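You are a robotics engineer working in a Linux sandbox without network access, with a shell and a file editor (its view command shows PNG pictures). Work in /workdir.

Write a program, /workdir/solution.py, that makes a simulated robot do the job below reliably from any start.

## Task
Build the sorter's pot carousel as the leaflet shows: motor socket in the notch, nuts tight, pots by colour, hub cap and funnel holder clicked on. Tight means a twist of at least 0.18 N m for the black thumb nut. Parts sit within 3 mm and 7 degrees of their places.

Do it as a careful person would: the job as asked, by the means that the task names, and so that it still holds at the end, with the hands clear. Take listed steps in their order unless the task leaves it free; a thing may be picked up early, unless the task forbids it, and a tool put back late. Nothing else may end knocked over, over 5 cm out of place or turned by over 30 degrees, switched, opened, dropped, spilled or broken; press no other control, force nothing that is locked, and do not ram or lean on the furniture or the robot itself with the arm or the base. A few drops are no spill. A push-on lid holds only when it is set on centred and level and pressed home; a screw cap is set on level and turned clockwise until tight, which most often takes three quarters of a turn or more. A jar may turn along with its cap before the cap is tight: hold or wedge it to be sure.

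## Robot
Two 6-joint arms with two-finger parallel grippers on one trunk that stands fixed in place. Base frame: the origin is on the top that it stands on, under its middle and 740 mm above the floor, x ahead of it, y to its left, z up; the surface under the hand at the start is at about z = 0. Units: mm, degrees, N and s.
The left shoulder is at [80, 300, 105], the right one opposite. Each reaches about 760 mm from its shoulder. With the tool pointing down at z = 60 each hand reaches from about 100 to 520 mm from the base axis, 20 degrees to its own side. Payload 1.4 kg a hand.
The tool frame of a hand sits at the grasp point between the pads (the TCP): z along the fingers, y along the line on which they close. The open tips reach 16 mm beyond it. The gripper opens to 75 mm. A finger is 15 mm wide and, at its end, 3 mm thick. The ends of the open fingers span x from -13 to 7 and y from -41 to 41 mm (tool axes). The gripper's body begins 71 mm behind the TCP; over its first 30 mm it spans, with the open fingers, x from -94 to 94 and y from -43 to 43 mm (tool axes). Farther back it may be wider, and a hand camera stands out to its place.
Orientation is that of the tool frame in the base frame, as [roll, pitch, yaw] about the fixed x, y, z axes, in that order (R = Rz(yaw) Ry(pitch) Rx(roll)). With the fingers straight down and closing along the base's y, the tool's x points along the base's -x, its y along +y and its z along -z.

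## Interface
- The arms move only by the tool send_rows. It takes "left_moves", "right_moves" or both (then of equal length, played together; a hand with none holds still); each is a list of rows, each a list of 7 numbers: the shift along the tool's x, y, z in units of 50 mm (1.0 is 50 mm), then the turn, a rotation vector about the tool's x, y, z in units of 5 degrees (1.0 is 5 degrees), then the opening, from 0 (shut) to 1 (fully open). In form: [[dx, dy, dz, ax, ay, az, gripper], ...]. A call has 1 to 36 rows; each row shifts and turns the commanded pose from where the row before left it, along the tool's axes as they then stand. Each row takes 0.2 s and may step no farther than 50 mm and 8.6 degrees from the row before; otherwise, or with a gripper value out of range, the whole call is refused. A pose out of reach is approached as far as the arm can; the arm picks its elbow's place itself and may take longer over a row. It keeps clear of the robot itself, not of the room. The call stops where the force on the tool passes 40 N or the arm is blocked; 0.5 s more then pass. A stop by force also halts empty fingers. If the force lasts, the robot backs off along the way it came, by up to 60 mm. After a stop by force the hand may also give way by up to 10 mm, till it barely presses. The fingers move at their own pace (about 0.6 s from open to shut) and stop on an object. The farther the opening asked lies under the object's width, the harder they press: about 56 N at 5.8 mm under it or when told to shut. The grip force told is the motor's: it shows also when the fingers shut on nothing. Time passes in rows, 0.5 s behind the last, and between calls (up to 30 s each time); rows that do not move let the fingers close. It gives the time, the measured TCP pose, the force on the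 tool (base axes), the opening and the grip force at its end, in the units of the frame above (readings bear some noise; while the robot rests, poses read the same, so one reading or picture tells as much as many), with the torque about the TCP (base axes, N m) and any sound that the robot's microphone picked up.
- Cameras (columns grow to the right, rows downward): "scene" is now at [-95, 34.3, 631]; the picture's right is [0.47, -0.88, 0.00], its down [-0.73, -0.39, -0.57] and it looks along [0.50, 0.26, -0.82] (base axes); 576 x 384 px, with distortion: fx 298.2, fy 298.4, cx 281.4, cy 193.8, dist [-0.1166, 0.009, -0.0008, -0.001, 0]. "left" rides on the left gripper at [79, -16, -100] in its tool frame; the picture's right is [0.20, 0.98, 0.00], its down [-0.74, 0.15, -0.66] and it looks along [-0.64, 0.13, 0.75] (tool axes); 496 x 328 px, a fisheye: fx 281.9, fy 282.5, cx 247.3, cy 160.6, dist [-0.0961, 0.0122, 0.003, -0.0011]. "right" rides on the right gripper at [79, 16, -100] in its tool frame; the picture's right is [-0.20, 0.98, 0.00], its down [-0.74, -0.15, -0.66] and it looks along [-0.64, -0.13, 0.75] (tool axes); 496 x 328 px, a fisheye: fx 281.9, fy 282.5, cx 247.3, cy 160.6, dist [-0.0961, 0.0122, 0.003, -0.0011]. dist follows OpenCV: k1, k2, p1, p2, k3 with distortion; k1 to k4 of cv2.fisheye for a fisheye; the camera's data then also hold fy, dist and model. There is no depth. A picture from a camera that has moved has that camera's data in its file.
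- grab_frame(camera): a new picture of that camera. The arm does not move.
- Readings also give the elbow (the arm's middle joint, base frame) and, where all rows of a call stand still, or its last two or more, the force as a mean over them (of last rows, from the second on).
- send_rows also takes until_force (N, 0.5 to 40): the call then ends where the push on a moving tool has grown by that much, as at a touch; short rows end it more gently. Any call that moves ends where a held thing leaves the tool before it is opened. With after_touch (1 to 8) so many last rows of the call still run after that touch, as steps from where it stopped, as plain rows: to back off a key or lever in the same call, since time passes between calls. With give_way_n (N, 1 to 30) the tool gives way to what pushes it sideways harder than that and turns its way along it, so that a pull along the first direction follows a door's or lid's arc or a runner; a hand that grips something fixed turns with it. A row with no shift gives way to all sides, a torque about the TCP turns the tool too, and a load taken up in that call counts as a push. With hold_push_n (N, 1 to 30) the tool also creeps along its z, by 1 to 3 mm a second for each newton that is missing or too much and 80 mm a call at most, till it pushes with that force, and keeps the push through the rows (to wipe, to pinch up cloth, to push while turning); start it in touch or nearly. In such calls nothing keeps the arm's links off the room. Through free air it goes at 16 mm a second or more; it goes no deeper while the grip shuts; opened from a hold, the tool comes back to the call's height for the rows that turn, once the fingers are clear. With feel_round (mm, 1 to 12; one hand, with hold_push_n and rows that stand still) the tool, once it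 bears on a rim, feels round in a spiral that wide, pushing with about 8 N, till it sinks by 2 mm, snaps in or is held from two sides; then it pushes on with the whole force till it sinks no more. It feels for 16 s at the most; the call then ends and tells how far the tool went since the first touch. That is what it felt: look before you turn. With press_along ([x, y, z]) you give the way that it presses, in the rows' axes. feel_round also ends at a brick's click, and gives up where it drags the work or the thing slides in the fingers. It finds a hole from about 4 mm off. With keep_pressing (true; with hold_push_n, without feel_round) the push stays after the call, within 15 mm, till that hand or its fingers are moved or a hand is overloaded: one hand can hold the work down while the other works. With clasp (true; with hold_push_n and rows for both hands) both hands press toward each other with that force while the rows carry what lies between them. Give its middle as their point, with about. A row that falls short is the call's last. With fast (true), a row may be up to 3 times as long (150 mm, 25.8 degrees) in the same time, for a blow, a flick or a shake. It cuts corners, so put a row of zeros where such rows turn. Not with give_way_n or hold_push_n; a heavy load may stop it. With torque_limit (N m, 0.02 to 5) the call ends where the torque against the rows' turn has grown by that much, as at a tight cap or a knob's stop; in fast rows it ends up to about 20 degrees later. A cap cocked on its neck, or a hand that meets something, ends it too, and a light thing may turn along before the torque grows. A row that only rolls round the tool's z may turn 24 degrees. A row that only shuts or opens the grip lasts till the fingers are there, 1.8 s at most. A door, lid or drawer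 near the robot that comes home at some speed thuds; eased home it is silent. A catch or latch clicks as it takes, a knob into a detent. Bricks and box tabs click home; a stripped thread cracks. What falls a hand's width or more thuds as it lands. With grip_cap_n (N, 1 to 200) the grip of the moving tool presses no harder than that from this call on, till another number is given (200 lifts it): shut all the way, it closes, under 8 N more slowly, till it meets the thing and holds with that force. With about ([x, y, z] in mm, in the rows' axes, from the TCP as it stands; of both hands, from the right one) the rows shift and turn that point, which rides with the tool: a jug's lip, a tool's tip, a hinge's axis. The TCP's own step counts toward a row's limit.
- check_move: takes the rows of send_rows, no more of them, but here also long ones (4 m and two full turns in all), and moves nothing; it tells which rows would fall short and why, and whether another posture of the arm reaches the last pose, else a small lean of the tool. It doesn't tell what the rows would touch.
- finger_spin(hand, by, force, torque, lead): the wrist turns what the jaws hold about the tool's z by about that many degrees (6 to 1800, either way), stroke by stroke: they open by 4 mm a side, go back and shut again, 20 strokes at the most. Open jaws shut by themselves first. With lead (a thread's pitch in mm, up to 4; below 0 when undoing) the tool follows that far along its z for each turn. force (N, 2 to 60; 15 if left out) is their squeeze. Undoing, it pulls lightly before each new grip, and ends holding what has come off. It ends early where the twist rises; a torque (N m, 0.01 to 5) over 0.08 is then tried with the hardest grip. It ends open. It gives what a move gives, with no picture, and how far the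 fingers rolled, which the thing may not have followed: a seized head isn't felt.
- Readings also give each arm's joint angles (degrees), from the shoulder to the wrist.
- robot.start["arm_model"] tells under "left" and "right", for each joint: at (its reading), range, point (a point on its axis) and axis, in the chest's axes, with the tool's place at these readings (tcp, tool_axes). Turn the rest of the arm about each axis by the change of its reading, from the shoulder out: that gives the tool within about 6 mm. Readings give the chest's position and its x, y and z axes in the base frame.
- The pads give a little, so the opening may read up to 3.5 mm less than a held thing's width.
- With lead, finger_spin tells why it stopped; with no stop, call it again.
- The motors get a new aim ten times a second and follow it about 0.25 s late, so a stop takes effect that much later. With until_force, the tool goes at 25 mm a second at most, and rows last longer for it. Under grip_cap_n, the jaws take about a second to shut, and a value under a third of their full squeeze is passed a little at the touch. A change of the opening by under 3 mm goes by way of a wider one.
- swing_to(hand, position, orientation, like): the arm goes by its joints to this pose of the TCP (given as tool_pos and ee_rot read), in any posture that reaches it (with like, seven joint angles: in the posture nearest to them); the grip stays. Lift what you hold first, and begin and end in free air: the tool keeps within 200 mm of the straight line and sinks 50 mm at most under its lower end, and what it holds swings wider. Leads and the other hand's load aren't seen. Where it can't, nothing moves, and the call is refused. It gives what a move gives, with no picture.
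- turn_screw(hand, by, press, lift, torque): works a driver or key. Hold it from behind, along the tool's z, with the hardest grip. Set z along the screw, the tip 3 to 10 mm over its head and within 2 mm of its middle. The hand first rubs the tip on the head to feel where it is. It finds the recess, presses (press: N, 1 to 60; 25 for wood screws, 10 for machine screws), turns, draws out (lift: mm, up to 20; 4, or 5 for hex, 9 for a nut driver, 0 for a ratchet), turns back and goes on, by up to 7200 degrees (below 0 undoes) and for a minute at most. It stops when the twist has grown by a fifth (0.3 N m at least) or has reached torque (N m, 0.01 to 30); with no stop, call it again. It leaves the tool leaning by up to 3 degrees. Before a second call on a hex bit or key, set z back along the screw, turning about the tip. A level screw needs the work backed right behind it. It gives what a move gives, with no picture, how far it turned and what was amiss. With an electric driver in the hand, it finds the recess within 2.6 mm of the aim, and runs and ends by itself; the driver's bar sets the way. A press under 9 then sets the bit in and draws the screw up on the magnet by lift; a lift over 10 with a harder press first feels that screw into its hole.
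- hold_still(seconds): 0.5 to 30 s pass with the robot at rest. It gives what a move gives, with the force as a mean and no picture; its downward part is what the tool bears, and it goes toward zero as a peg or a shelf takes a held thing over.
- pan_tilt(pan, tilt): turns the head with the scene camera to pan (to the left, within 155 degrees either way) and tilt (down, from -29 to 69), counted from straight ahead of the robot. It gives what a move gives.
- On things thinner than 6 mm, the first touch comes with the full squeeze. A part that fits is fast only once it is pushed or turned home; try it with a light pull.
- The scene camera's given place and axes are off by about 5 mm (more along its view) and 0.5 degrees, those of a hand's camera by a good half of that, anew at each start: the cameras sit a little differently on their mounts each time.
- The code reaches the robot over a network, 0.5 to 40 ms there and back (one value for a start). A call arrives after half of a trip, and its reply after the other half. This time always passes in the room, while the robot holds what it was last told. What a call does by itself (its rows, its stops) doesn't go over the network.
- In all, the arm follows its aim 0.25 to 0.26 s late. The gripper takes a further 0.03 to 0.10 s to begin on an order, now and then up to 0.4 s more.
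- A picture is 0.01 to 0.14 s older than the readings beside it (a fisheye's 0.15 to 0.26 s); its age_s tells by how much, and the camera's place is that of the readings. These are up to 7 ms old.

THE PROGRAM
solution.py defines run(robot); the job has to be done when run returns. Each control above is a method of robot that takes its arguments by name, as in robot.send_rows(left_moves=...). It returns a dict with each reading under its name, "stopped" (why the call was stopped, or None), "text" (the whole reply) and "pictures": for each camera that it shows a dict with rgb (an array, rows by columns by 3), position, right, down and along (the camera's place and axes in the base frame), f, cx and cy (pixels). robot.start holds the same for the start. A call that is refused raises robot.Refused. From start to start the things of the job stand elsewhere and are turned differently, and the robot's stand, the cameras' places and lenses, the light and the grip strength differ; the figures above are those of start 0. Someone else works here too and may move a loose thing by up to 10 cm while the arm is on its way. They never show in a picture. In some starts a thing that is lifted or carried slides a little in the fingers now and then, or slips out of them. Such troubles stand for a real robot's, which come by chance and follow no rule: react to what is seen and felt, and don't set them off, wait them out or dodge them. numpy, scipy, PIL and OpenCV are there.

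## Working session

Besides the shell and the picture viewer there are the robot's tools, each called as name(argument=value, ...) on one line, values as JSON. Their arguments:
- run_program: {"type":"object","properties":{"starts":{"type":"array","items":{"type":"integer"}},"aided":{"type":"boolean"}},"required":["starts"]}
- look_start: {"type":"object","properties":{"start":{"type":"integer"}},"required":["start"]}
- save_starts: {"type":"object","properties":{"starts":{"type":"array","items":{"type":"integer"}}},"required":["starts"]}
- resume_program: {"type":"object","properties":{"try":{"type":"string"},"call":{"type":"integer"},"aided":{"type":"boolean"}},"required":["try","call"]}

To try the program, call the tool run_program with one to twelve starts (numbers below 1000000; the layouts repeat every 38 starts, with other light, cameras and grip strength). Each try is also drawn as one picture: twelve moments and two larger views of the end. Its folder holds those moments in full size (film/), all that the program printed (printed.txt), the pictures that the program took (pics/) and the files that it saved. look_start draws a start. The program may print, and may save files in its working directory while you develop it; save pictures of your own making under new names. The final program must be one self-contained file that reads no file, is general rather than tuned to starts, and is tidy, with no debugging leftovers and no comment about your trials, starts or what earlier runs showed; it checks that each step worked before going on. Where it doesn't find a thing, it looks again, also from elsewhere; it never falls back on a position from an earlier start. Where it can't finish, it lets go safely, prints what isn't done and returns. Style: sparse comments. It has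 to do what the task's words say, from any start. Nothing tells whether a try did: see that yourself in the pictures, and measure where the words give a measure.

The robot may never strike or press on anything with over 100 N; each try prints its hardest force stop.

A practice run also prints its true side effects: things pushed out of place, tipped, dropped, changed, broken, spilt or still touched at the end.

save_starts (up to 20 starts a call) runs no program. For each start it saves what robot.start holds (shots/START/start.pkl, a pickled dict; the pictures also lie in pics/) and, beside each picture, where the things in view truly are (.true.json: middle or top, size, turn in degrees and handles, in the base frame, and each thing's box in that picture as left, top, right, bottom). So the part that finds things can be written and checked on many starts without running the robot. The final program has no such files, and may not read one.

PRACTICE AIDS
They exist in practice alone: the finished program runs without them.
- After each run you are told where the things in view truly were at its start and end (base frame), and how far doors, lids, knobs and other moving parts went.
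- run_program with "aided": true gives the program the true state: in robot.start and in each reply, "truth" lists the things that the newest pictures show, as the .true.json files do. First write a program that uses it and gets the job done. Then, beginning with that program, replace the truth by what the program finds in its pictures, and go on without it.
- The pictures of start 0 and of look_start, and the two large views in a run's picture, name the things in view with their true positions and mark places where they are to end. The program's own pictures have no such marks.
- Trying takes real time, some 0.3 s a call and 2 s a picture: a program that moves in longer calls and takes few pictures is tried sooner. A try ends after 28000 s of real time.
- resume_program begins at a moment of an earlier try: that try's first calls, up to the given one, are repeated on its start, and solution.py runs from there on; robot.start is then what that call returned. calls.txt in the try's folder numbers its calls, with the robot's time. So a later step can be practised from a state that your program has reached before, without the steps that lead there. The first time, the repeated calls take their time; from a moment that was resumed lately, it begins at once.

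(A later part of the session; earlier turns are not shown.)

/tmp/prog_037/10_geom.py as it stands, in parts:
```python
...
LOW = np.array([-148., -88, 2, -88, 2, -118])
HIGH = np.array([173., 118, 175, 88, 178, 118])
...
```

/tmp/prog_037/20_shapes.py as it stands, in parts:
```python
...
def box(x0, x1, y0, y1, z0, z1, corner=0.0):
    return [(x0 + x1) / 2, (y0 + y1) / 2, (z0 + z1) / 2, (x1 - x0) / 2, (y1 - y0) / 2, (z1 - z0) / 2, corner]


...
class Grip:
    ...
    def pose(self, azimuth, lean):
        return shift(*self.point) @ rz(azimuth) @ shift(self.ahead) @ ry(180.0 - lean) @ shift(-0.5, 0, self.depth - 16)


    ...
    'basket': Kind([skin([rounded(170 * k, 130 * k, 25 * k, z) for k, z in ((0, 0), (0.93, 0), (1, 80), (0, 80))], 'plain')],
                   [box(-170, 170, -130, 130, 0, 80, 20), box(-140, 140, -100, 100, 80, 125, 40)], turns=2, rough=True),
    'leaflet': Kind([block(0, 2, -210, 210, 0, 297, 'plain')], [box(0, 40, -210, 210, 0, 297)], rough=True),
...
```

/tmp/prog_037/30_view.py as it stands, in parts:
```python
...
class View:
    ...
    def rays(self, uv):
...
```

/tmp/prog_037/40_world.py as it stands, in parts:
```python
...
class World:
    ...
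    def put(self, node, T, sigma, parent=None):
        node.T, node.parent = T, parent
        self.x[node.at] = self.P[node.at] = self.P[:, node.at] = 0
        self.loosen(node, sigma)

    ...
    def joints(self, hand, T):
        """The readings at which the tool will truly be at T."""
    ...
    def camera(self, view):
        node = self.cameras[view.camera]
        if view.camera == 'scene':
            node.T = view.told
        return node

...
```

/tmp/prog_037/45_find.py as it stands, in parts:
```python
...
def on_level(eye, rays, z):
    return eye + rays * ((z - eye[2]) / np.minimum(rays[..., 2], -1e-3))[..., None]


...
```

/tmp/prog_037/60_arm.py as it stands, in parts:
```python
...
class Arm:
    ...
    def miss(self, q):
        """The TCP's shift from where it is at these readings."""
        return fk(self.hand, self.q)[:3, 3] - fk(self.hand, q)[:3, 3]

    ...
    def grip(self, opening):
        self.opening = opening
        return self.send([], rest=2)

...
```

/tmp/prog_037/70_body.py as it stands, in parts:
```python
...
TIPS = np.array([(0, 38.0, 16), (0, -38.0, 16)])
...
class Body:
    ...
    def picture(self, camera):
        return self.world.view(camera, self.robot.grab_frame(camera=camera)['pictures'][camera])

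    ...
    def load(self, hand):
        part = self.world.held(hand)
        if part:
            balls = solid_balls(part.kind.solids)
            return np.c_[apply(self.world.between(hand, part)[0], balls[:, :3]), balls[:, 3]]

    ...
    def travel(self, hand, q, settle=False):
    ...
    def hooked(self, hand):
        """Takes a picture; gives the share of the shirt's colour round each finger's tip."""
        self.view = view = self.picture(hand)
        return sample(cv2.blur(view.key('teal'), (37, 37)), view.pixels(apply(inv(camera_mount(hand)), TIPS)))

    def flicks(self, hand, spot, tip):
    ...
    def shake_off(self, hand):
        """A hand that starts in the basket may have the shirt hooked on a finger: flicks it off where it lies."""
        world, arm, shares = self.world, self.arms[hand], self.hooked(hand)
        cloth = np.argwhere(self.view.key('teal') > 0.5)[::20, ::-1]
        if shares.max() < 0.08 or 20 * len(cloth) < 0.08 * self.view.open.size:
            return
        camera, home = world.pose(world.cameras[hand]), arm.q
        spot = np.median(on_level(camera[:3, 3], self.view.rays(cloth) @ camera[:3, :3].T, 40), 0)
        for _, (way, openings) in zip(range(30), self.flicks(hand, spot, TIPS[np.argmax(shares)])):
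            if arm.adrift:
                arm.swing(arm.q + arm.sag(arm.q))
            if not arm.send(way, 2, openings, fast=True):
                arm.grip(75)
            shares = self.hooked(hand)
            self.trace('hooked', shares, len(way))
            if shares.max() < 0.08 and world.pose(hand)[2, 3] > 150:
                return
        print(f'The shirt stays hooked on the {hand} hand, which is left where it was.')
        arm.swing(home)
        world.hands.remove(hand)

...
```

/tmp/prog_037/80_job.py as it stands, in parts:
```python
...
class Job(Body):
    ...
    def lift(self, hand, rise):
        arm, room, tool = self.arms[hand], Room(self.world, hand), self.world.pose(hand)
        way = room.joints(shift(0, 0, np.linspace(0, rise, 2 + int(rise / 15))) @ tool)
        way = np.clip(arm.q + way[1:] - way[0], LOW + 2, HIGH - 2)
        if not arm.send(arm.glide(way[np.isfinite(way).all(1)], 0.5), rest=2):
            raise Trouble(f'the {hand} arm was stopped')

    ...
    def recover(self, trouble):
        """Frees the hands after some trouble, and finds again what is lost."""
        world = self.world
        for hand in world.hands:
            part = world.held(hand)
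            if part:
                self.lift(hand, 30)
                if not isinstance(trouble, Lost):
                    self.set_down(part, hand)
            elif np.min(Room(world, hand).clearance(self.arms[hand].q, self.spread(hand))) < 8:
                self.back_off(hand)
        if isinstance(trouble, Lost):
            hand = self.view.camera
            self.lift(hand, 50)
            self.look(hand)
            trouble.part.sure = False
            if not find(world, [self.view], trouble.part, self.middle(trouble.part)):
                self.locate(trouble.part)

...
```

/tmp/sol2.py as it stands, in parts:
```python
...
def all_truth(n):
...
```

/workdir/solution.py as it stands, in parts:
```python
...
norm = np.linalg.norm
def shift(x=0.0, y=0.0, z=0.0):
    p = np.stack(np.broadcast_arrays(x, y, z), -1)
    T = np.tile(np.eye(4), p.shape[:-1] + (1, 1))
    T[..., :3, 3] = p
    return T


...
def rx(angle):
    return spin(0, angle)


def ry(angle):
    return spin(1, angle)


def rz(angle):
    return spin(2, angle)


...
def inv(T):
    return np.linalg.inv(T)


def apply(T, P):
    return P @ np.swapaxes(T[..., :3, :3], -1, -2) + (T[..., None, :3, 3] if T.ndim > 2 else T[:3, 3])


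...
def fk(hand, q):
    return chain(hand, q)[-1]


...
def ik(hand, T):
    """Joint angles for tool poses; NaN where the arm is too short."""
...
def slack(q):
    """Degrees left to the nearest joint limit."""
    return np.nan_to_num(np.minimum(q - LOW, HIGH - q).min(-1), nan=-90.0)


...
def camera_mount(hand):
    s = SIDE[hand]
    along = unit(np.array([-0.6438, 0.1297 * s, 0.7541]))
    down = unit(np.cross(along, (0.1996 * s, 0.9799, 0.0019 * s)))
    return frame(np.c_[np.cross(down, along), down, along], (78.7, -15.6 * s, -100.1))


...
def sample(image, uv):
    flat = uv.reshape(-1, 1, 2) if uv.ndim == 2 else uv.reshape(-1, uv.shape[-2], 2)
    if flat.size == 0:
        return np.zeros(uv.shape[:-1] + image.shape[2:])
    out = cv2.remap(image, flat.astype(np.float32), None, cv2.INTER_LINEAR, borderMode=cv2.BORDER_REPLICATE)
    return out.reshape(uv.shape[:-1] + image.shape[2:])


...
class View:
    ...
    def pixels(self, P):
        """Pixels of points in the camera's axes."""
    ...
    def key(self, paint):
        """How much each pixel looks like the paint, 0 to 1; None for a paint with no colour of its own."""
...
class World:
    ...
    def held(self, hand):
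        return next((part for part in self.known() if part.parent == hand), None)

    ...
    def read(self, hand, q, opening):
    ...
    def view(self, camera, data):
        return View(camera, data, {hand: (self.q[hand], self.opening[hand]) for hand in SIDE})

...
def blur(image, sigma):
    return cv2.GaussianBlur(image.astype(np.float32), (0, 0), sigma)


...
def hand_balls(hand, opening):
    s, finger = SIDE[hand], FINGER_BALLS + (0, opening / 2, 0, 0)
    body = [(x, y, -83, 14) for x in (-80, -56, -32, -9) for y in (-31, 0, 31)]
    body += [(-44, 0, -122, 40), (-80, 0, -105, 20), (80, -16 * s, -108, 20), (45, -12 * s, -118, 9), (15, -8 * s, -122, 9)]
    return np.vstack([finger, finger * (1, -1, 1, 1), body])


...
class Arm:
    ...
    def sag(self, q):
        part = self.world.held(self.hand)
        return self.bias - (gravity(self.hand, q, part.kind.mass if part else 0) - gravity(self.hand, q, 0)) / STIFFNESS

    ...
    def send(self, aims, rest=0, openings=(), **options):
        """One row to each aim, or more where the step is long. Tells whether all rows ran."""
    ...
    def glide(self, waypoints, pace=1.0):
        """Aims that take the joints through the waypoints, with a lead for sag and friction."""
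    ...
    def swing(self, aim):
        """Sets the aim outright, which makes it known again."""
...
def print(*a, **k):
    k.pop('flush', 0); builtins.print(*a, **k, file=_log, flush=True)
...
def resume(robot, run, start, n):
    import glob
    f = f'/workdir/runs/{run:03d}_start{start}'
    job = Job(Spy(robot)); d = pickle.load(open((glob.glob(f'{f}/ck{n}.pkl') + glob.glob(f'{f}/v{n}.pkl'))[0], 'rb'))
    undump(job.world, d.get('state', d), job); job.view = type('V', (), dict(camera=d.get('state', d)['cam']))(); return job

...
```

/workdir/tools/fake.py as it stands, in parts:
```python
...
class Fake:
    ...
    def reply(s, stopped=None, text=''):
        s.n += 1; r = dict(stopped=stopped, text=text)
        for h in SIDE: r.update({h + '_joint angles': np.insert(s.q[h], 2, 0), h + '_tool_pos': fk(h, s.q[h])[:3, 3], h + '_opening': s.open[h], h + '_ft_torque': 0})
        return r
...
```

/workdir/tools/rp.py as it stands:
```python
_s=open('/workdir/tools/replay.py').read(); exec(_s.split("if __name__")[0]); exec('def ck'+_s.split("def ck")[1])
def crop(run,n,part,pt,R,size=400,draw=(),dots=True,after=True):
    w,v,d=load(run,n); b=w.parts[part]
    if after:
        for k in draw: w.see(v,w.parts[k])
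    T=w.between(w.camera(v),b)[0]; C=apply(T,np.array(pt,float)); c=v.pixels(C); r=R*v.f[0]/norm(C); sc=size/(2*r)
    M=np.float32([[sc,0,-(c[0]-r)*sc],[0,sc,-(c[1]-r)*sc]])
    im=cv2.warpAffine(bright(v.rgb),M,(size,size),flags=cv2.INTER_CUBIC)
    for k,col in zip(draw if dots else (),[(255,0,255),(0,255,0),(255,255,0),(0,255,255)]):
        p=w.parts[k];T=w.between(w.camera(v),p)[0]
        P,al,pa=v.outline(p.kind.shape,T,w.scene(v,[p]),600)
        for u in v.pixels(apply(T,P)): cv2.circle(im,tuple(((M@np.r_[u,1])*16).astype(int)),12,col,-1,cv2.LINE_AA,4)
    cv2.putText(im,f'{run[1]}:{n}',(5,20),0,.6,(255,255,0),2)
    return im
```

```bash
cd /workdir; export OMP_NUM_THREADS=1 OPENBLAS_NUM_THREADS=1; python3 - <<'E'
import re
def sub(f,a,b):
    s=open(f).read(); assert s.count(a)==1,(f,a,s.count(a)); open(f,'w').write(s.replace(a,b))
sub('prog/20_shapes.py',"[box(-170, 170, -130, 130, 0, 80, 20), box(","[box(-176, 176, -136, 136, 0, 84, 14), box(")
sub('prog/80_job.py',"""        for hand in world.hands:
            part = world.held(hand)
            if part:
                self.lift(hand, 30)""","""        for hand in world.hands:
            part, self.arms[hand].bias = world.held(hand), np.zeros(6)
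            if part:
                self.lift(hand, 30)""")
sub('prog/70_body.py','''        """Takes a picture; gives the share of the shirt's colour round each finger's tip."""
        self.view = view = self.picture(hand)
        return sample(cv2.blur(view.key('teal'), (37, 37)), view.pixels(apply(inv(camera_mount(hand)), TIPS)))
''','''        """Takes a picture; gives for each finger's tip by how many pixels the shirt's colour is too near it."""
        self.view = view = self.picture(hand)
        apart = cv2.distanceTransform(np.uint8(cv2.blur(view.key('teal'), (9, 9)) < 0.6), cv2.DIST_L2, 5)
        return 26 - sample(apart, view.pixels(apply(inv(camera_mount(hand)), TIPS)))
''')
sub('prog/70_body.py',"world, arm, shares = self.world, self.arms[hand], self.hooked(hand)","world, arm, near = self.world, self.arms[hand], self.hooked(hand)")
sub('prog/70_body.py',"if shares.max() < 0.08 or 20","if near.max() < 0 or 20")
sub('prog/70_body.py',"TIPS[np.argmax(shares)]","TIPS[np.argmax(near)]")
sub('prog/70_body.py',"""            shares = self.hooked(hand)
            self.trace('hooked', shares, len(way))
            if shares.max() < 0.08 and""","""            near = self.hooked(hand)
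            self.trace('hooked', near, len(way))
            if near.max() < 0 and""")
E
cat > dev/t1.py <<'E'
def P(z, lean=25, roll=0, yaw=0, dx=0, dy=0):
    return np.array([z, lean, roll, yaw, dx, dy], float)
def pose_of(p, spot=(345, -243)):
    z, lean, roll, yaw, dx, dy = np.atleast_2d(p).T
    return shift(spot[0] - 35 + np.minimum(lean * 1.4, 25 + lean * 1.1) + dx, spot[1] + dy, z) @ rx(roll) @ ry(180 - lean) @ rz(yaw) @ shift(*-TIPS[0])
CALM = P(190)
def plan(stops):
    """stops: (params, opening, speed)"""
    last, ps, os = CALM, [], []
    for p, o, v in stops:
        d = p - last; n = 1 + int(max(norm(d[1:4]) / 23.5, norm(d[[0, 4, 5]]) / 120) / v)
        ps += list(np.linspace(last, p, n + 1)[1:]); os += [o] * n; last = p
    return ik('right', pose_of(np.array(ps))), os
def snaps(p, n=3, dz=35, o=(0, 75)):
    return [(p + P(dz * (-1) ** k, 0), o[k // 2 % 2], 1) for k in range(2 * n + 2)]
END = [(CALM, 75, 1)]
MOVES = {
 'side+': [(P(190, 80, 0, 90), 75, 1), *snaps(P(190, 80, 0, 90))] + END,
 'side-': [(P(190, 85, 0, -90), 75, 1), *snaps(P(190, 85, 0, -90))] + END,
 'flat': [(P(190, 85), 75, 1), *snaps(P(190, 85))] + END,
 'yank': [(P(110, 30), 75, .6), (P(110, 30), 75, 1), (P(290, 40), 75, 1), (P(290, 40), 75, 1), (P(150, 30), 75, .5), (P(290, 40), 75, 1.2), (P(290, 40), 75, 1), (CALM, 75, .4)],
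 'spread': [(P(190, 10, 0), 0, 1), (P(20, 5, -15), 0, .5), (P(-25, 5, -15), 0, .2), (P(-25, 5, -15), 75, 1), (P(-25, 5, -15), 75, 1), (P(-25, 5, -15), 75, 1), (P(-25, 5, -15), 75, 1), (CALM, 75, .6)],
 'scrape': [(P(20, 5, 15), 75, .5), (P(-20, 5, 15), 75, .2), (P(-20, 5, 15, 0, 0, 40), 75, .2), (P(-20, 5, 15, 0, 0, -20), 75, .2), (P(-20, 5, 15, 0, 40, 0), 75, .2), (P(-20, 5, 15, 0, -20, 0), 75, .2), (CALM, 75, .6)],
 'wag': [(P(230, 35, 0, 0, *d), 75, 1) for d in [(0, 0), (0, 45), (0, -45), (0, 45), (0, -45), (45, 0), (-45, 0), (45, 0), (-45, 0)]] + END,
}
def run(robot):
    t0 = time.time(); q = robot.start['right_opening']; f = robot.start['pictures']['right']['f']
    for st, n in ((154, 12), (177, 14), (182, 14)):
        if abs(pickle.load(open(f'/workdir/runs/037_start{st}/v{n}.pkl', 'rb'))['data']['f'] - f) < 1e-6: break
    job = resume(robot, 37, st, n); arm = job.arms['right']
    order = {154: 'side+ side- flat spread scrape yank wag', 177: 'spread scrape yank wag side- side+ flat', 182: 'yank wag flat side- side+ scrape spread'}[st].split()
    builtins.print(st, 'began', time.strftime('%T'))
    for name in order:
        way, os = plan(MOVES[name])
        if arm.adrift: arm.swing(arm.q + arm.sag(arm.q))
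        ok = arm.send(way, 2, os, fast=True)
        if not ok:
            arm.swing(arm.q + arm.sag(arm.q)); arm.send(arm.glide([ik('right', pose_of(CALM))[0]]), 2, [75])
        near = job.hooked('right')
        sh = [t for t in job.robot.raw or [] if 'top_z' in t and ('shirt' in t['name'] or 'tee' in t['name'])]
        builtins.print(name, ok or str(arm.reply['stopped'])[:30], near.round(), [(t['top_z'], t['centre']) for t in sh], f't={job.robot.t:.0f} real={time.time() - t0:.0f}')
        if near.max() < 0 or time.time() - t0 > 420: break
    builtins.print('ended', time.strftime('%T'))
E
./mk hooks t1; cd /tmp; python3 - <<'E'
exec(open('/workdir/solution.py').read())
for k,m in MOVES.items():
    way,os=plan(m); T=fk('right',way); b=hand_balls('right',75); Z=(apply(T,b[:,:3])[...,2]-b[:,3])
    builtins.print(k,len(way),'slack',slack(way).min().round(1),'q3',way[:,2].min().round(),'body z',Z[:,b[:,2]<-50].min().round(), 'x',T[:,0,3].min().round(),T[:,0,3].max().round())
E
```

```text
2437 solution.py
side+ 18 slack 3.7 q3 96.0 body z 70.0 x 338.0 400.0
side- 18 slack 18.3 q3 96.0 body z 137.0 x 338.0 416.0
flat 14 slack 15.4 q3 96.0 body z 66.0 x 338.0 413.0
yank 14 slack 15.2 q3 78.0 body z 157.0 x 338.0 356.0
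spread 13 slack 3.0 q3 84.0 body z 31.0 x 316.0 338.0
scrape 18 slack 19.3 q3 96.0 body z 16.0 x 296.0 356.0
wag 10 slack 19.3 q3 85.0 body z 247.0 x 305.0 395.0
```

resume_program(try="037_start154", call=12, aided=true)

```text
start 154: the program ran to its end; ended at 46 s after 14 calls; force stops 0; side effects: club tee is still touched; picture: runs/038_start154/film.png
truly, at the start (base frame, mm): carousel base middle [342.0, 385.0, 94.0], turned 178.0 degrees; stepper motor middle [134.0, 111.0, 49.0], turned -132.0 degrees; motor plate middle [342.0, 102.0, 15.0], turned -90.0 degrees; turntable middle [388.0, 675.0, 15.0], turned -90.0 degrees; red sorting pot middle [234.0, 621.0, 22.0], turned 69.0 degrees; yellow sorting pot middle [385.0, 519.0, 22.0], turned -49.0 degrees; green sorting pot middle [58.0, 570.0, 18.0], turned -149.0 degrees; blue sorting pot middle [134.0, 489.0, 18.0], turned -68.0 degrees; feed funnel middle [545.0, 10.0, 23.0], turned -118.0 degrees; black thumb nut middle [266.0, 88.0, 11.0], turned 23.0 degrees; black thumb nut middle [236.0, -48.0, 11.0], turned -80.0 degrees; hub cap middle [471.0, 504.0, 12.0], turned 0.0 degrees; funnel holder middle [435.0, 59.0, 14.0], turned 82.0 degrees; teal club t-shirt middle [345.0, -241.0, 37.0], its own corners (two of the hem, then the upper outer ends) [[412.0, -248.0, 6.0], [336.0, -265.0, 6.0], [315.0, -144.0, 5.0], [392.0, -315.0, 7.0]], the middle of its top edge [238.0, -192.0, 6.0], 18% lying open; shirt basket middle [340.0, -232.0, 40.0], turned 180.0 degrees; grey pot tray middle [350.0, 633.0, 5.0], turned -90.0 degrees
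truly, at the end (base frame, mm): carousel base middle [342.0, 385.0, 94.0], turned 178.0 degrees; stepper motor middle [134.0, 111.0, 49.0], turned -132.0 degrees; motor plate middle [342.0, 102.0, 15.0], turned -90.0 degrees; turntable middle [388.0, 675.0, 15.0], turned -90.0 degrees; red sorting pot middle [234.0, 621.0, 22.0], turned 69.0 degrees; yellow sorting pot middle [385.0, 519.0, 22.0], turned -49.0 degrees; green sorting pot middle [58.0, 570.0, 18.0], turned -149.0 degrees; blue sorting pot middle [134.0, 489.0, 18.0], turned -68.0 degrees; feed funnel middle [545.0, 10.0, 23.0], turned -118.0 degrees; black thumb nut middle [266.0, 88.0, 11.0], turned 23.0 degrees; black thumb nut middle [236.0, -48.0, 11.0], turned -80.0 degrees; hub cap middle [471.0, 504.0, 12.0], turned 0.0 degrees; funnel holder middle [435.0, 59.0, 14.0], turned 82.0 degrees; teal club t-shirt middle [349.0, -254.0, 43.0], its own corners (two of the hem, then the upper outer ends) [[431.0, -259.0, 6.0], [339.0, -242.0, 9.0], [383.0, -175.0, 5.0], [395.0, -317.0, 5.0]], the middle of its top edge [256.0, -157.0, 6.0], 18% lying open; shirt basket middle [340.0, -233.0, 40.0], turned -180.0 degrees; blue plug middle [207.0, 834.0, 7.0], turned -180.0 degrees
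154 began 13:00:54
side+ True [ 20. -76.] [(191.0, [355.0, -241.0, 49.0])] t=22 real=44
side- True [ 24. -68.] [(191.0, [368.0, -246.0, 48.0])] t=27 real=80
flat True [ 23. -68.] [(192.0, [367.0, -246.0, 48.0])] t=31 real=116
spread True [ 23. -77.] [(189.0, [367.0, -236.0, 44.0])] t=35 real=168
scrape True [ 23. -78.] [(189.0, [370.0, -233.0, 43.0])] t=39 real=219
yank True [ 20. -76.] [(197.0, [349.0, -254.0, 46.0])] t=43 real=255
wag True [ 20. -75.] [(191.0, [349.0, -254.0, 43.0])] t=46 real=282
ended 13:05:36
```

resume_program(try="037_start177", call=14, aided=true)

```text
start 177: the program ran to its end; ended at 52 s after 14 calls; force stops 0; side effects: club tee is still touched; picture: runs/039_start177/film.png
truly, at the start (base frame, mm): carousel base middle [277.0, 368.0, 94.0], turned -172.0 degrees; stepper motor middle [158.0, 216.0, 49.0], turned 128.0 degrees; motor plate middle [342.0, 102.0, 15.0], turned -90.0 degrees; turntable middle [388.0, 675.0, 15.0], turned -90.0 degrees; red sorting pot middle [52.0, 630.0, 18.0], turned 61.0 degrees; yellow sorting pot middle [324.0, 526.0, 22.0], turned 119.0 degrees; green sorting pot middle [234.0, 726.0, 22.0], turned 124.0 degrees; blue sorting pot middle [107.0, 497.0, 18.0], turned -85.0 degrees; feed funnel middle [438.0, -21.0, 31.0], turned -90.0 degrees; black thumb nut middle [177.0, 60.0, 7.0], turned 126.0 degrees; black thumb nut middle [246.0, -32.0, 11.0], turned 145.0 degrees; hub cap middle [431.0, 514.0, 12.0], turned 41.0 degrees; funnel holder middle [435.0, 96.0, 14.0], turned -90.0 degrees; teal club t-shirt middle [345.0, -242.0, 37.0], its own corners (two of the hem, then the upper outer ends) [[412.0, -249.0, 6.0], [336.0, -265.0, 6.0], [315.0, -144.0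, 5.0], [392.0, -316.0, 7.0]], the middle of its top edge [238.0, -192.0, 6.0], 18% lying open; shirt basket middle [340.0, -232.0, 40.0], turned 180.0 degrees; grey pot tray middle [350.0, 633.0, 5.0], turned -90.0 degrees
truly, at the end (base frame, mm): carousel base middle [277.0, 368.0, 94.0], turned -172.0 degrees; stepper motor middle [158.0, 216.0, 49.0], turned 128.0 degrees; motor plate middle [342.0, 102.0, 15.0], turned -90.0 degrees; turntable middle [388.0, 675.0, 15.0], turned -90.0 degrees; red sorting pot middle [52.0, 630.0, 18.0], turned 61.0 degrees; yellow sorting pot middle [324.0, 526.0, 22.0], turned 119.0 degrees; green sorting pot middle [234.0, 726.0, 22.0], turned 124.0 degrees; blue sorting pot middle [107.0, 497.0, 18.0], turned -85.0 degrees; feed funnel middle [438.0, -21.0, 31.0], turned -90.0 degrees; black thumb nut middle [177.0, 60.0, 7.0], turned 126.0 degrees; black thumb nut middle [246.0, -32.0, 11.0], turned 145.0 degrees; hub cap middle [431.0, 514.0, 12.0], turned 41.0 degrees; funnel holder middle [435.0, 96.0, 14.0], turned -90.0 degrees; teal club t-shirt middle [347.0, -261.0, 44.0], its own corners (two of the hem, then the upper outer ends) [[427.0, -241.0, 6.0], [350.0, -267.0, 18.0], [314.0, -158.0, 5.0], [404.0, -324.0, 6.0]], the middle of its top edge [256.0, -168.0, 22.0], 17% lying open; shirt basket middle [339.0, -241.0, 40.0], turned -180.0 degrees; grey pot tray middle [350.0, 633.0, 5.0], turned -90.0 degrees
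154 began 13:13:19
side+ True [ 17. -62.] [(189.0, [361.0, -250.0, 49.0])] t=28 real=41
side- True [ 19. -49.] [(190.0, [380.0, -255.0, 50.0])] t=33 real=88
flat True [ 18. -48.] [(187.0, [379.0, -255.0, 49.0])] t=37 real=127
spread True [ 16. -59.] [(186.0, [378.0, -245.0, 45.0])] t=41 real=192
scrape True [ 16. -58.] [(187.0, [381.0, -244.0, 45.0])] t=46 real=246
yank True [ 15. -75.] [(195.0, [349.0, -260.0, 46.0])] t=49 real=290
wag True [ 15. -70.] [(191.0, [347.0, -261.0, 44.0])] t=52 real=325
ended 13:18:44
```

```bash
cd /workdir; cat dev/s5.py; sed -n 1,60p dev/s6.py
```

```text
def run(robot):
    job = Job(Spy(robot)); w = job.world; R = job.robot; t0 = time.time()
    bx = int([t for t in robot.start['truth'] if t['name'] == 'carousel base'][0]['centre'][0])
    for k, T in all_truth({245: 0, 345: 1, 342: 2, 284: 5, 233: 6}[bx]).items(): w.put(w.parts[k], T, (2, 2, .3, .1, .1, 2))
    L, A = job.arms['left'], job.arms['right']
    def say(tag):
        r = R.grab_frame(camera='scene'); s = [t for t in r['truth'] if 'shirt' in t['name'] and 'top_z' in t]
        print(tag, s and (s[0]['top_z'], s[0]['centre']), 'L', w.pose('left')[:3, 3].round(), round(w.opening['left'], 1), L.reply['left_wrist_force'], 'R', w.pose('right')[:3, 3].round(), A.reply['right_wrist_force'], int(time.time() - t0))
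    S = np.array([365., -245, 215])
    right = shift(*S) @ rx(25) @ ry(180 - 25) @ shift(0, -37.5, -16)
    az = np.degrees(np.arctan2(S[1] - 300, S[0] - 60))
    left = shift(*S) @ shift(0, 0, -58) @ rz(az) @ ry(180 - 72) @ shift(0, 0, 8)
    R.pan_tilt(pan=-25, tilt=50)
    job.travel('left', w.joints('left', shift(0, 0, 30) @ left @ shift(0, 0, -110)))
    A.send(A.glide([w.joints('right', right)]), rest=1); say('hung')
    L.send(L.glide([w.joints('left', left)]), rest=1); R.grab_frame(camera='left'); say('round')
    L.grip(0); say('shut')
    A.send(A.glide([w.joints('right', shift(20, -60, 60) @ right @ ry(-15))]), rest=1); say('pull1')
    A.send(A.glide([w.joints('right', shift(40, -120, 110) @ right @ ry(-28))]), rest=1); say('pull2')
    low = shift(375, -255, 105) @ rz(az) @ ry(180 - 55)
    L.send(L.glide([w.joints('left', low)]), rest=1); L.grip(75); say('open')
    L.send(L.glide([w.joints('left', shift(0, 0, 60) @ low @ shift(0, 0, -90) @ ry(-10))]), rest=1); say('away')
def run(robot):
    job = Job(Spy(robot)); w = job.world; R = job.robot; t0 = time.time()
    bx = int([t for t in robot.start['truth'] if t['name'] == 'carousel base'][0]['centre'][0])
    lay = {245: 0, 345: 1, 342: 2, 284: 5, 233: 6}[bx]
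    for k, T in all_truth(lay).items(): w.put(w.parts[k], T, (2, 2, .3, .1, .1, 2))
    L, A = job.arms['left'], job.arms['right']
    if lay == 2:
        job.park('left'); return
    S = np.array([365., -245, 215]); az = np.degrees(np.arctan2(S[1] - 300, S[0] - 60)); d = np.array([np.cos(np.radians(az)), np.sin(np.radians(az)), 0])
    def P(p, lean=25, roll=25, yaw=0): return shift(*p) @ rx(roll) @ ry(180 - lean) @ rz(yaw) @ shift(0, -37.5, -16)
    left = shift(*S) @ shift(0, 0, -58) @ rz(az) @ ry(180 - 72) @ shift(0, 0, 8)
    job.travel('left', w.joints('left', shift(0, 0, 30) @ left @ shift(0, 0, -110)))
    A.send(A.glide([w.joints('right', P(S))]), rest=1)
    L.send(L.glide([w.joints('left', left)]), rest=1); L.grip(0)
    def state(tag):
        tip = apply(w.pose('right'), np.array([0, 37.5, 16.])); gap = norm(tip - w.pose('left')[:3, 3])
        print(tag, 'gap', round(gap), 'Ldev', round(norm(L.miss(L.aim))), 'Rdev', round(norm(A.miss(A.aim))), 'F', round(norm(A.reply['right_wrist_force'])), A.reply['time'], int(time.time() - t0))
        if gap > 125: print('FREE'); raise Trouble
    def to(tag, *poses):
        A.send(A.glide([np.clip(w.joints('right', T), LOW + 2, HIGH - 2) for T in poses], 1.3), rest=1); state(tag)
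    def snap(): A.opening = 0; A.send([], rest=1); A.opening = 75; A.send([], rest=1); state('  snap')
    up = S + (20, -85, 85)
    try:
        if lay == 0:
            to('pull', P(up, 45))
            for k in range(4): snap()
            to('tw', P(up, 45, 25, 45), P(up, 45, 25, 90)); snap(); snap()
            to('tw', P(up, 45), P(up, 45, 25, -45), P(up, 45, 25, -90)); snap(); snap()
        if lay == 1:
            far = S + d * 170 + (0, 0, -30)
            to('side', P(S + d * 60, 20, 0), P(far, 20, 0)); snap(); snap()
            to('tw', P(far, 20, 0, 45), P(far, 20, 0, 90)); snap(); snap()
            to('tw', P(far, 20, 0), P(far, 20, 0, -45), P(far, 20, 0, -90)); snap(); snap()
        if lay == 5:
            for k in (100, 150, 200, 250):
                to(f'axial{k}', P(S + (-0.1 * k, -k, -0.1 * k), 50, 40))
            snap(); snap()
    except Trouble: pass
```

View /workdir/runs/038_start154/film.png

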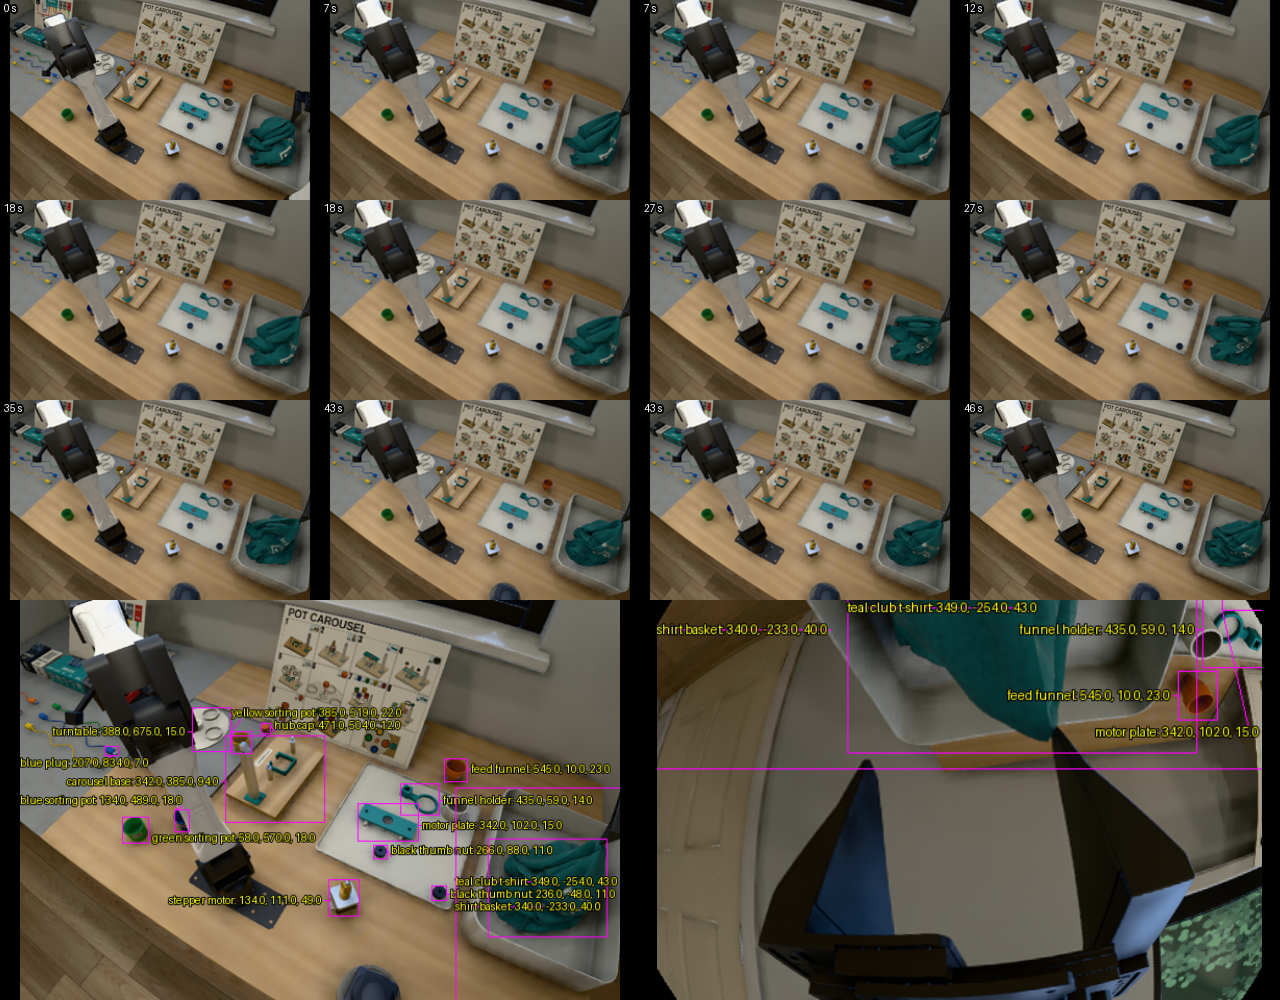

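```bash
cd /workdir; export OMP_NUM_THREADS=1 OPENBLAS_NUM_THREADS=1; cat > dev/t2.py <<'E'
ST, N = 154, 12
def run(robot):
    t0 = time.time(); job = resume(robot, 37, ST, N); w = job.world; R = job.robot
    for k, T in all_truth(ST % 38).items(): w.put(w.parts[k], T, (2, 2, .3, .1, .1, 2))
    L, A = job.arms['left'], job.arms['right']
    S = np.array([365., -245, 215]); az = np.degrees(np.arctan2(S[1] - 300, S[0] - 60)); d = np.array([np.cos(np.radians(az)), np.sin(np.radians(az)), 0])
    def P(p, lean=25, roll=25, yaw=0): return shift(*p) @ rx(roll) @ ry(180 - lean) @ rz(yaw) @ shift(0, -37.5, -16)
    left = shift(*S) @ shift(0, 0, -58) @ rz(az) @ ry(180 - 72) @ shift(0, 0, 8)
    L.swing(L.q + (0, -6, -10, -3, 0, 0))
    job.travel('left', w.joints('left', shift(0, 0, 30) @ left @ shift(0, 0, -110)))
    A.send(A.glide([w.joints('right', P(S))]), rest=1)
    L.send(L.glide([w.joints('left', left)]), rest=1); job.picture('left'); L.grip(0)
    def state(tag):
        tip = apply(w.pose('right'), np.array([0, 37.5, 16.])); gap = norm(tip - w.pose('left')[:3, 3])
        builtins.print(tag, 'gap', round(gap), 'Ldev', round(norm(L.miss(L.aim))), 'Rdev', round(norm(A.miss(A.aim))), 'F', round(norm(A.reply['right_wrist_force'])), str(A.reply['stopped'])[:20], A.reply['time'], int(time.time() - t0))
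        if gap > 125: builtins.print('FREE', job.hooked('right')); raise Trouble
        if time.time() - t0 > 400: raise Trouble
    def to(tag, *poses, pace=1.3, **o):
        if A.adrift: A.swing(A.q)
        A.send(A.glide([np.clip(w.joints('right', T), LOW + 2, HIGH - 2) for T in poses], pace), rest=1, **o); state(tag)
    def snap(): A.send([A.aim] * 6, 0, [0, 0, 0, 75, 75, 75]); state('  snap')
    up = lambda k: S + np.array([20, -85, 85]) * k
    try:
        to('pull.5', P(up(.5), 35, 35)); to('pull1', P(up(1), 45, 40)); to('pull1.4', P(up(1.4), 50, 40)); snap()
        to('tw', P(up(1.2), 45, 30, 45), P(up(1.2), 45, 30, 80), P(up(1.2), 45, 30, 0), P(up(1.2), 45, 30, -70), P(up(1.2), 45, 30, 0), pace=3.5, fast=True)
        for k in range(2): to('jerk', P(up(-.1)), P(up(1.3), 45, 40), pace=4.2, fast=True)
        far = S + d * 130 + (0, 0, -30)
        to('side', P(S, 20, 0), P(far, 20, 0), pace=2); snap()
    except Trouble: pass
E
./mk hooks t2
```

```text
2423 solution.py
```

resume_program(try="037_start154", call=12, aided=true)

```text
start 154: the program ran to its end; ended at 41 s after 12 calls; force stops 0; side effects: club tee is still touched; picture: runs/040_start154/film.png
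truly, at the start (base frame, mm): carousel base middle [342.0, 385.0, 94.0], turned 178.0 degrees; stepper motor middle [134.0, 111.0, 49.0], turned -132.0 degrees; motor plate middle [342.0, 102.0, 15.0], turned -90.0 degrees; turntable middle [388.0, 675.0, 15.0], turned -90.0 degrees; red sorting pot middle [234.0, 621.0, 22.0], turned 69.0 degrees; yellow sorting pot middle [385.0, 519.0, 22.0], turned -49.0 degrees; green sorting pot middle [58.0, 570.0, 18.0], turned -149.0 degrees; blue sorting pot middle [134.0, 489.0, 18.0], turned -68.0 degrees; feed funnel middle [545.0, 10.0, 23.0], turned -118.0 degrees; black thumb nut middle [266.0, 88.0, 11.0], turned 23.0 degrees; black thumb nut middle [236.0, -48.0, 11.0], turned -80.0 degrees; hub cap middle [471.0, 504.0, 12.0], turned 0.0 degrees; funnel holder middle [435.0, 59.0, 14.0], turned 82.0 degrees; teal club t-shirt middle [345.0, -241.0, 37.0], its own corners (two of the hem, then the upper outer ends) [[412.0, -248.0, 6.0], [336.0, -265.0, 6.0], [315.0, -144.0, 5.0], [392.0, -315.0, 7.0]], the middle of its top edge [238.0, -192.0, 6.0], 18% lying open; shirt basket middle [340.0, -232.0, 40.0], turned 180.0 degrees; grey pot tray middle [350.0, 633.0, 5.0], turned -90.0 degrees
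truly, at the end (base frame, mm): carousel base middle [342.0, 385.0, 94.0], turned 178.0 degrees; stepper motor middle [134.0, 111.0, 49.0], turned -132.0 degrees; motor plate middle [342.0, 102.0, 15.0], turned -90.0 degrees; turntable middle [388.0, 675.0, 15.0], turned -90.0 degrees; red sorting pot middle [234.0, 621.0, 22.0], turned 69.0 degrees; yellow sorting pot middle [385.0, 519.0, 22.0], turned -49.0 degrees; green sorting pot middle [58.0, 570.0, 18.0], turned -149.0 degrees; blue sorting pot middle [134.0, 489.0, 18.0], turned -68.0 degrees; feed funnel middle [545.0, 10.0, 23.0], turned -118.0 degrees; black thumb nut middle [266.0, 88.0, 11.0], turned 23.0 degrees; black thumb nut middle [236.0, -48.0, 11.0], turned -80.0 degrees; hub cap middle [471.0, 504.0, 12.0], turned 0.0 degrees; funnel holder middle [435.0, 59.0, 14.0], turned 82.0 degrees; teal club t-shirt middle [344.0, -261.0, 70.0], its own corners (two of the hem, then the upper outer ends) [[388.0, -293.0, 6.0], [338.0, -247.0, 10.0], [295.0, -171.0, 5.0], [411.0, -336.0, 7.0]], the middle of its top edge [240.0, -265.0, 6.0], 16% lying open; shirt basket middle [340.0, -232.0, 40.0], turned 180.0 degrees; white motor tray middle [350.0, 67.0, 20.0], turned -90.0 degrees
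pull.5 gap 62 Ldev 39 Rdev 30 F 12 None 35.9 113
pull1 gap 66 Ldev 73 Rdev 41 F 18 None 37.2 127
pull1.4 gap 70 Ldev 105 Rdev 61 F 26 None 38.5 140
  snap gap 200 Ldev 12 Rdev 5 F 3 None 41.2 170
FREE [-3.4e+38 -3.4e+38]
```

View /workdir/runs/040_start154/film.png

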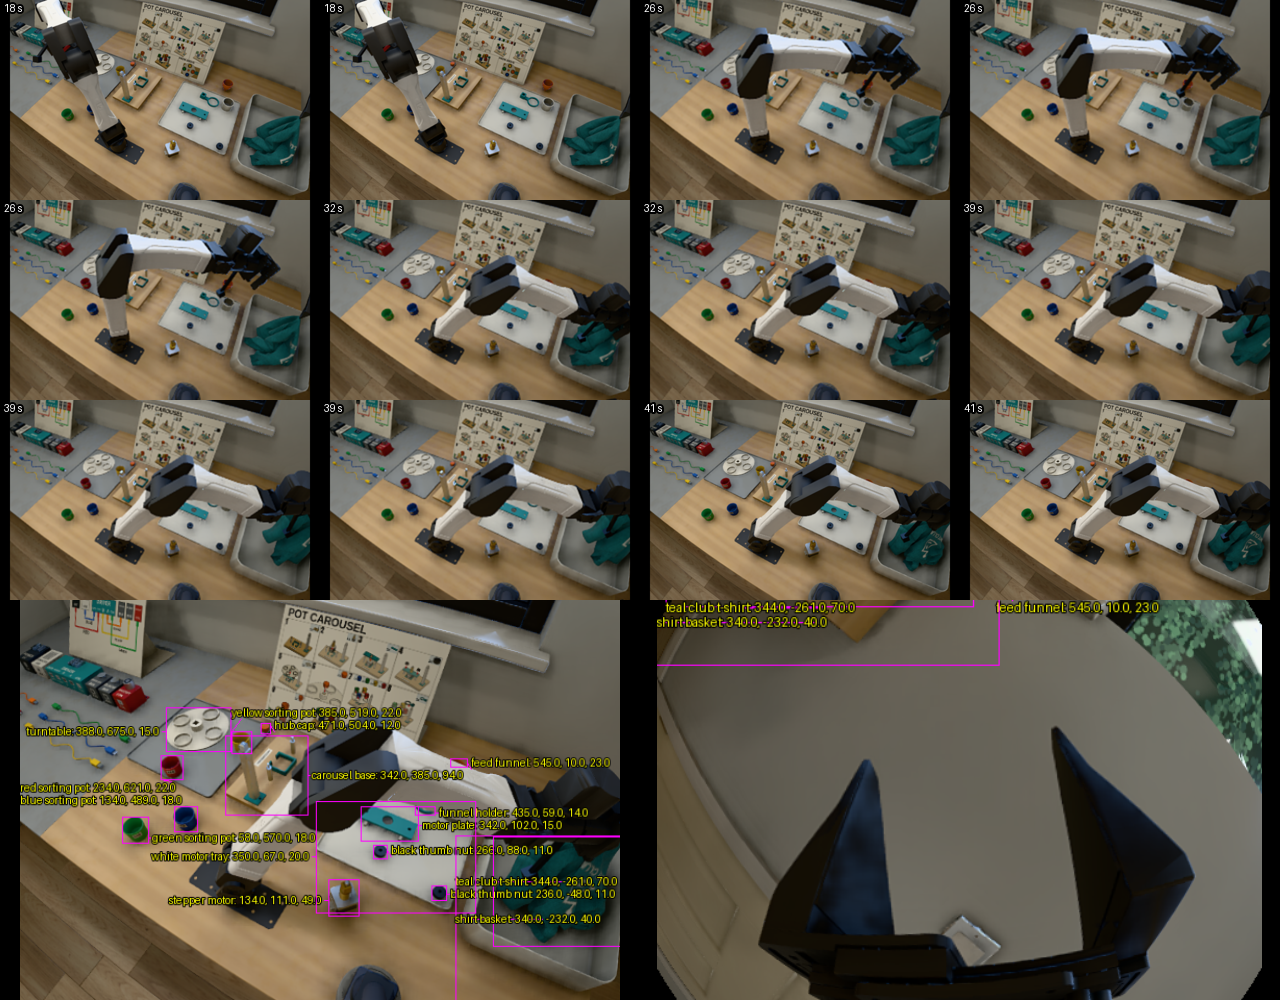

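```bash
cd /workdir; export OMP_NUM_THREADS=1 OPENBLAS_NUM_THREADS=1; grep -n "^SIDE\|^OTHER" prog/*.py; sed -n '/^def survey/,/^def label/p' prog/45_find.py; cat dev/full.py; cat > /tmp/h5.py <<'E'
exec(open('/workdir/tools/rp.py').read())
for run in ((33,116),(33,137),(33,144),(33,150),(37,177),(37,154),(37,182),(37,188)):
    w,v,d=load(run,3); cloth=np.argwhere(v.key('teal')>0.5)[::20,::-1]; camera=w.pose(w.cameras['right'])
    print(np.median(on_level(camera[:3,3],v.rays(cloth)@camera[:3,:3].T,40),0).round(), round(20*len(cloth)/v.open.size,2))
E
python3 /tmp/h5.py
```

```text
prog/10_geom.py:10:SIDE = {'left': 1.0, 'right': -1.0}
prog/10_geom.py:11:OTHER = {'left': 'right', 'right': 'left'}
def survey(world, views, names):
    """Finds things in the given order: the big ones come first, as they hide and carry the small ones."""
    for name in names:
        part, plate = world.parts[name], world.parts['plate']
        trays = [(world.pose(p)[:3, 3], 255) for p in world.known() if sort_of(p) == 'tray' and p is not part]
        near = world.pose(plate)[:3, 3] if name == 'white tray' and plate.T is not None else None
        large = part.kind.rough
        find(world, views, part, near, trays if large and name != 'leaflet' else (), 1.0 if large else 1.28)


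def label_votes(world, view, motor):
_run = run
def final(spy):
    spy.t = 0; spy.r.pan_tilt(pan=25, tilt=52); raw = spy.r.grab_frame(camera='scene').get('truth')
    if not raw: return
    pickle.dump(raw, open('final.pkl', 'wb')); T = true_poses(raw); B = T.get('base'); out = []
    for t in raw:
        if t['name'] in TRUE and B is not None:
            n, off = TRUE[t['name']]; c = apply(inv(B), np.array(t['centre'], float))
            if n == 'nut': n = 'first nut' if c[0] > 0 else 'second nut'
            if n in SEATS:
                e = c - apply(SEATS[n], -np.array(off, float)); k = KINDS[n].turns
                out.append(f"{n[:4]} {e.round().astype(int).tolist()} t{t.get('tilt')}" + (f" y{wrap(heading(inv(B) @ T[n]), 360 / k):.0f}" if k else ''))
    print('FINAL', '; '.join(out).replace(', ', ','))
def run(robot):
    spy = Spy(robot)
    try: _run(spy); final(spy)
    except Exception: print(traceback.format_exc())
[ 384. -245.   40.] 0.16
[ 384. -244.   40.] 0.16
[ 380. -244.   40.] 0.15
[ 383. -251.   40.] 0.16
[ 382. -249.   40.] 0.16
[ 384. -240.   40.] 0.17
[ 382. -249.   40.] 0.16
[ 382. -246.   40.] 0.16
```

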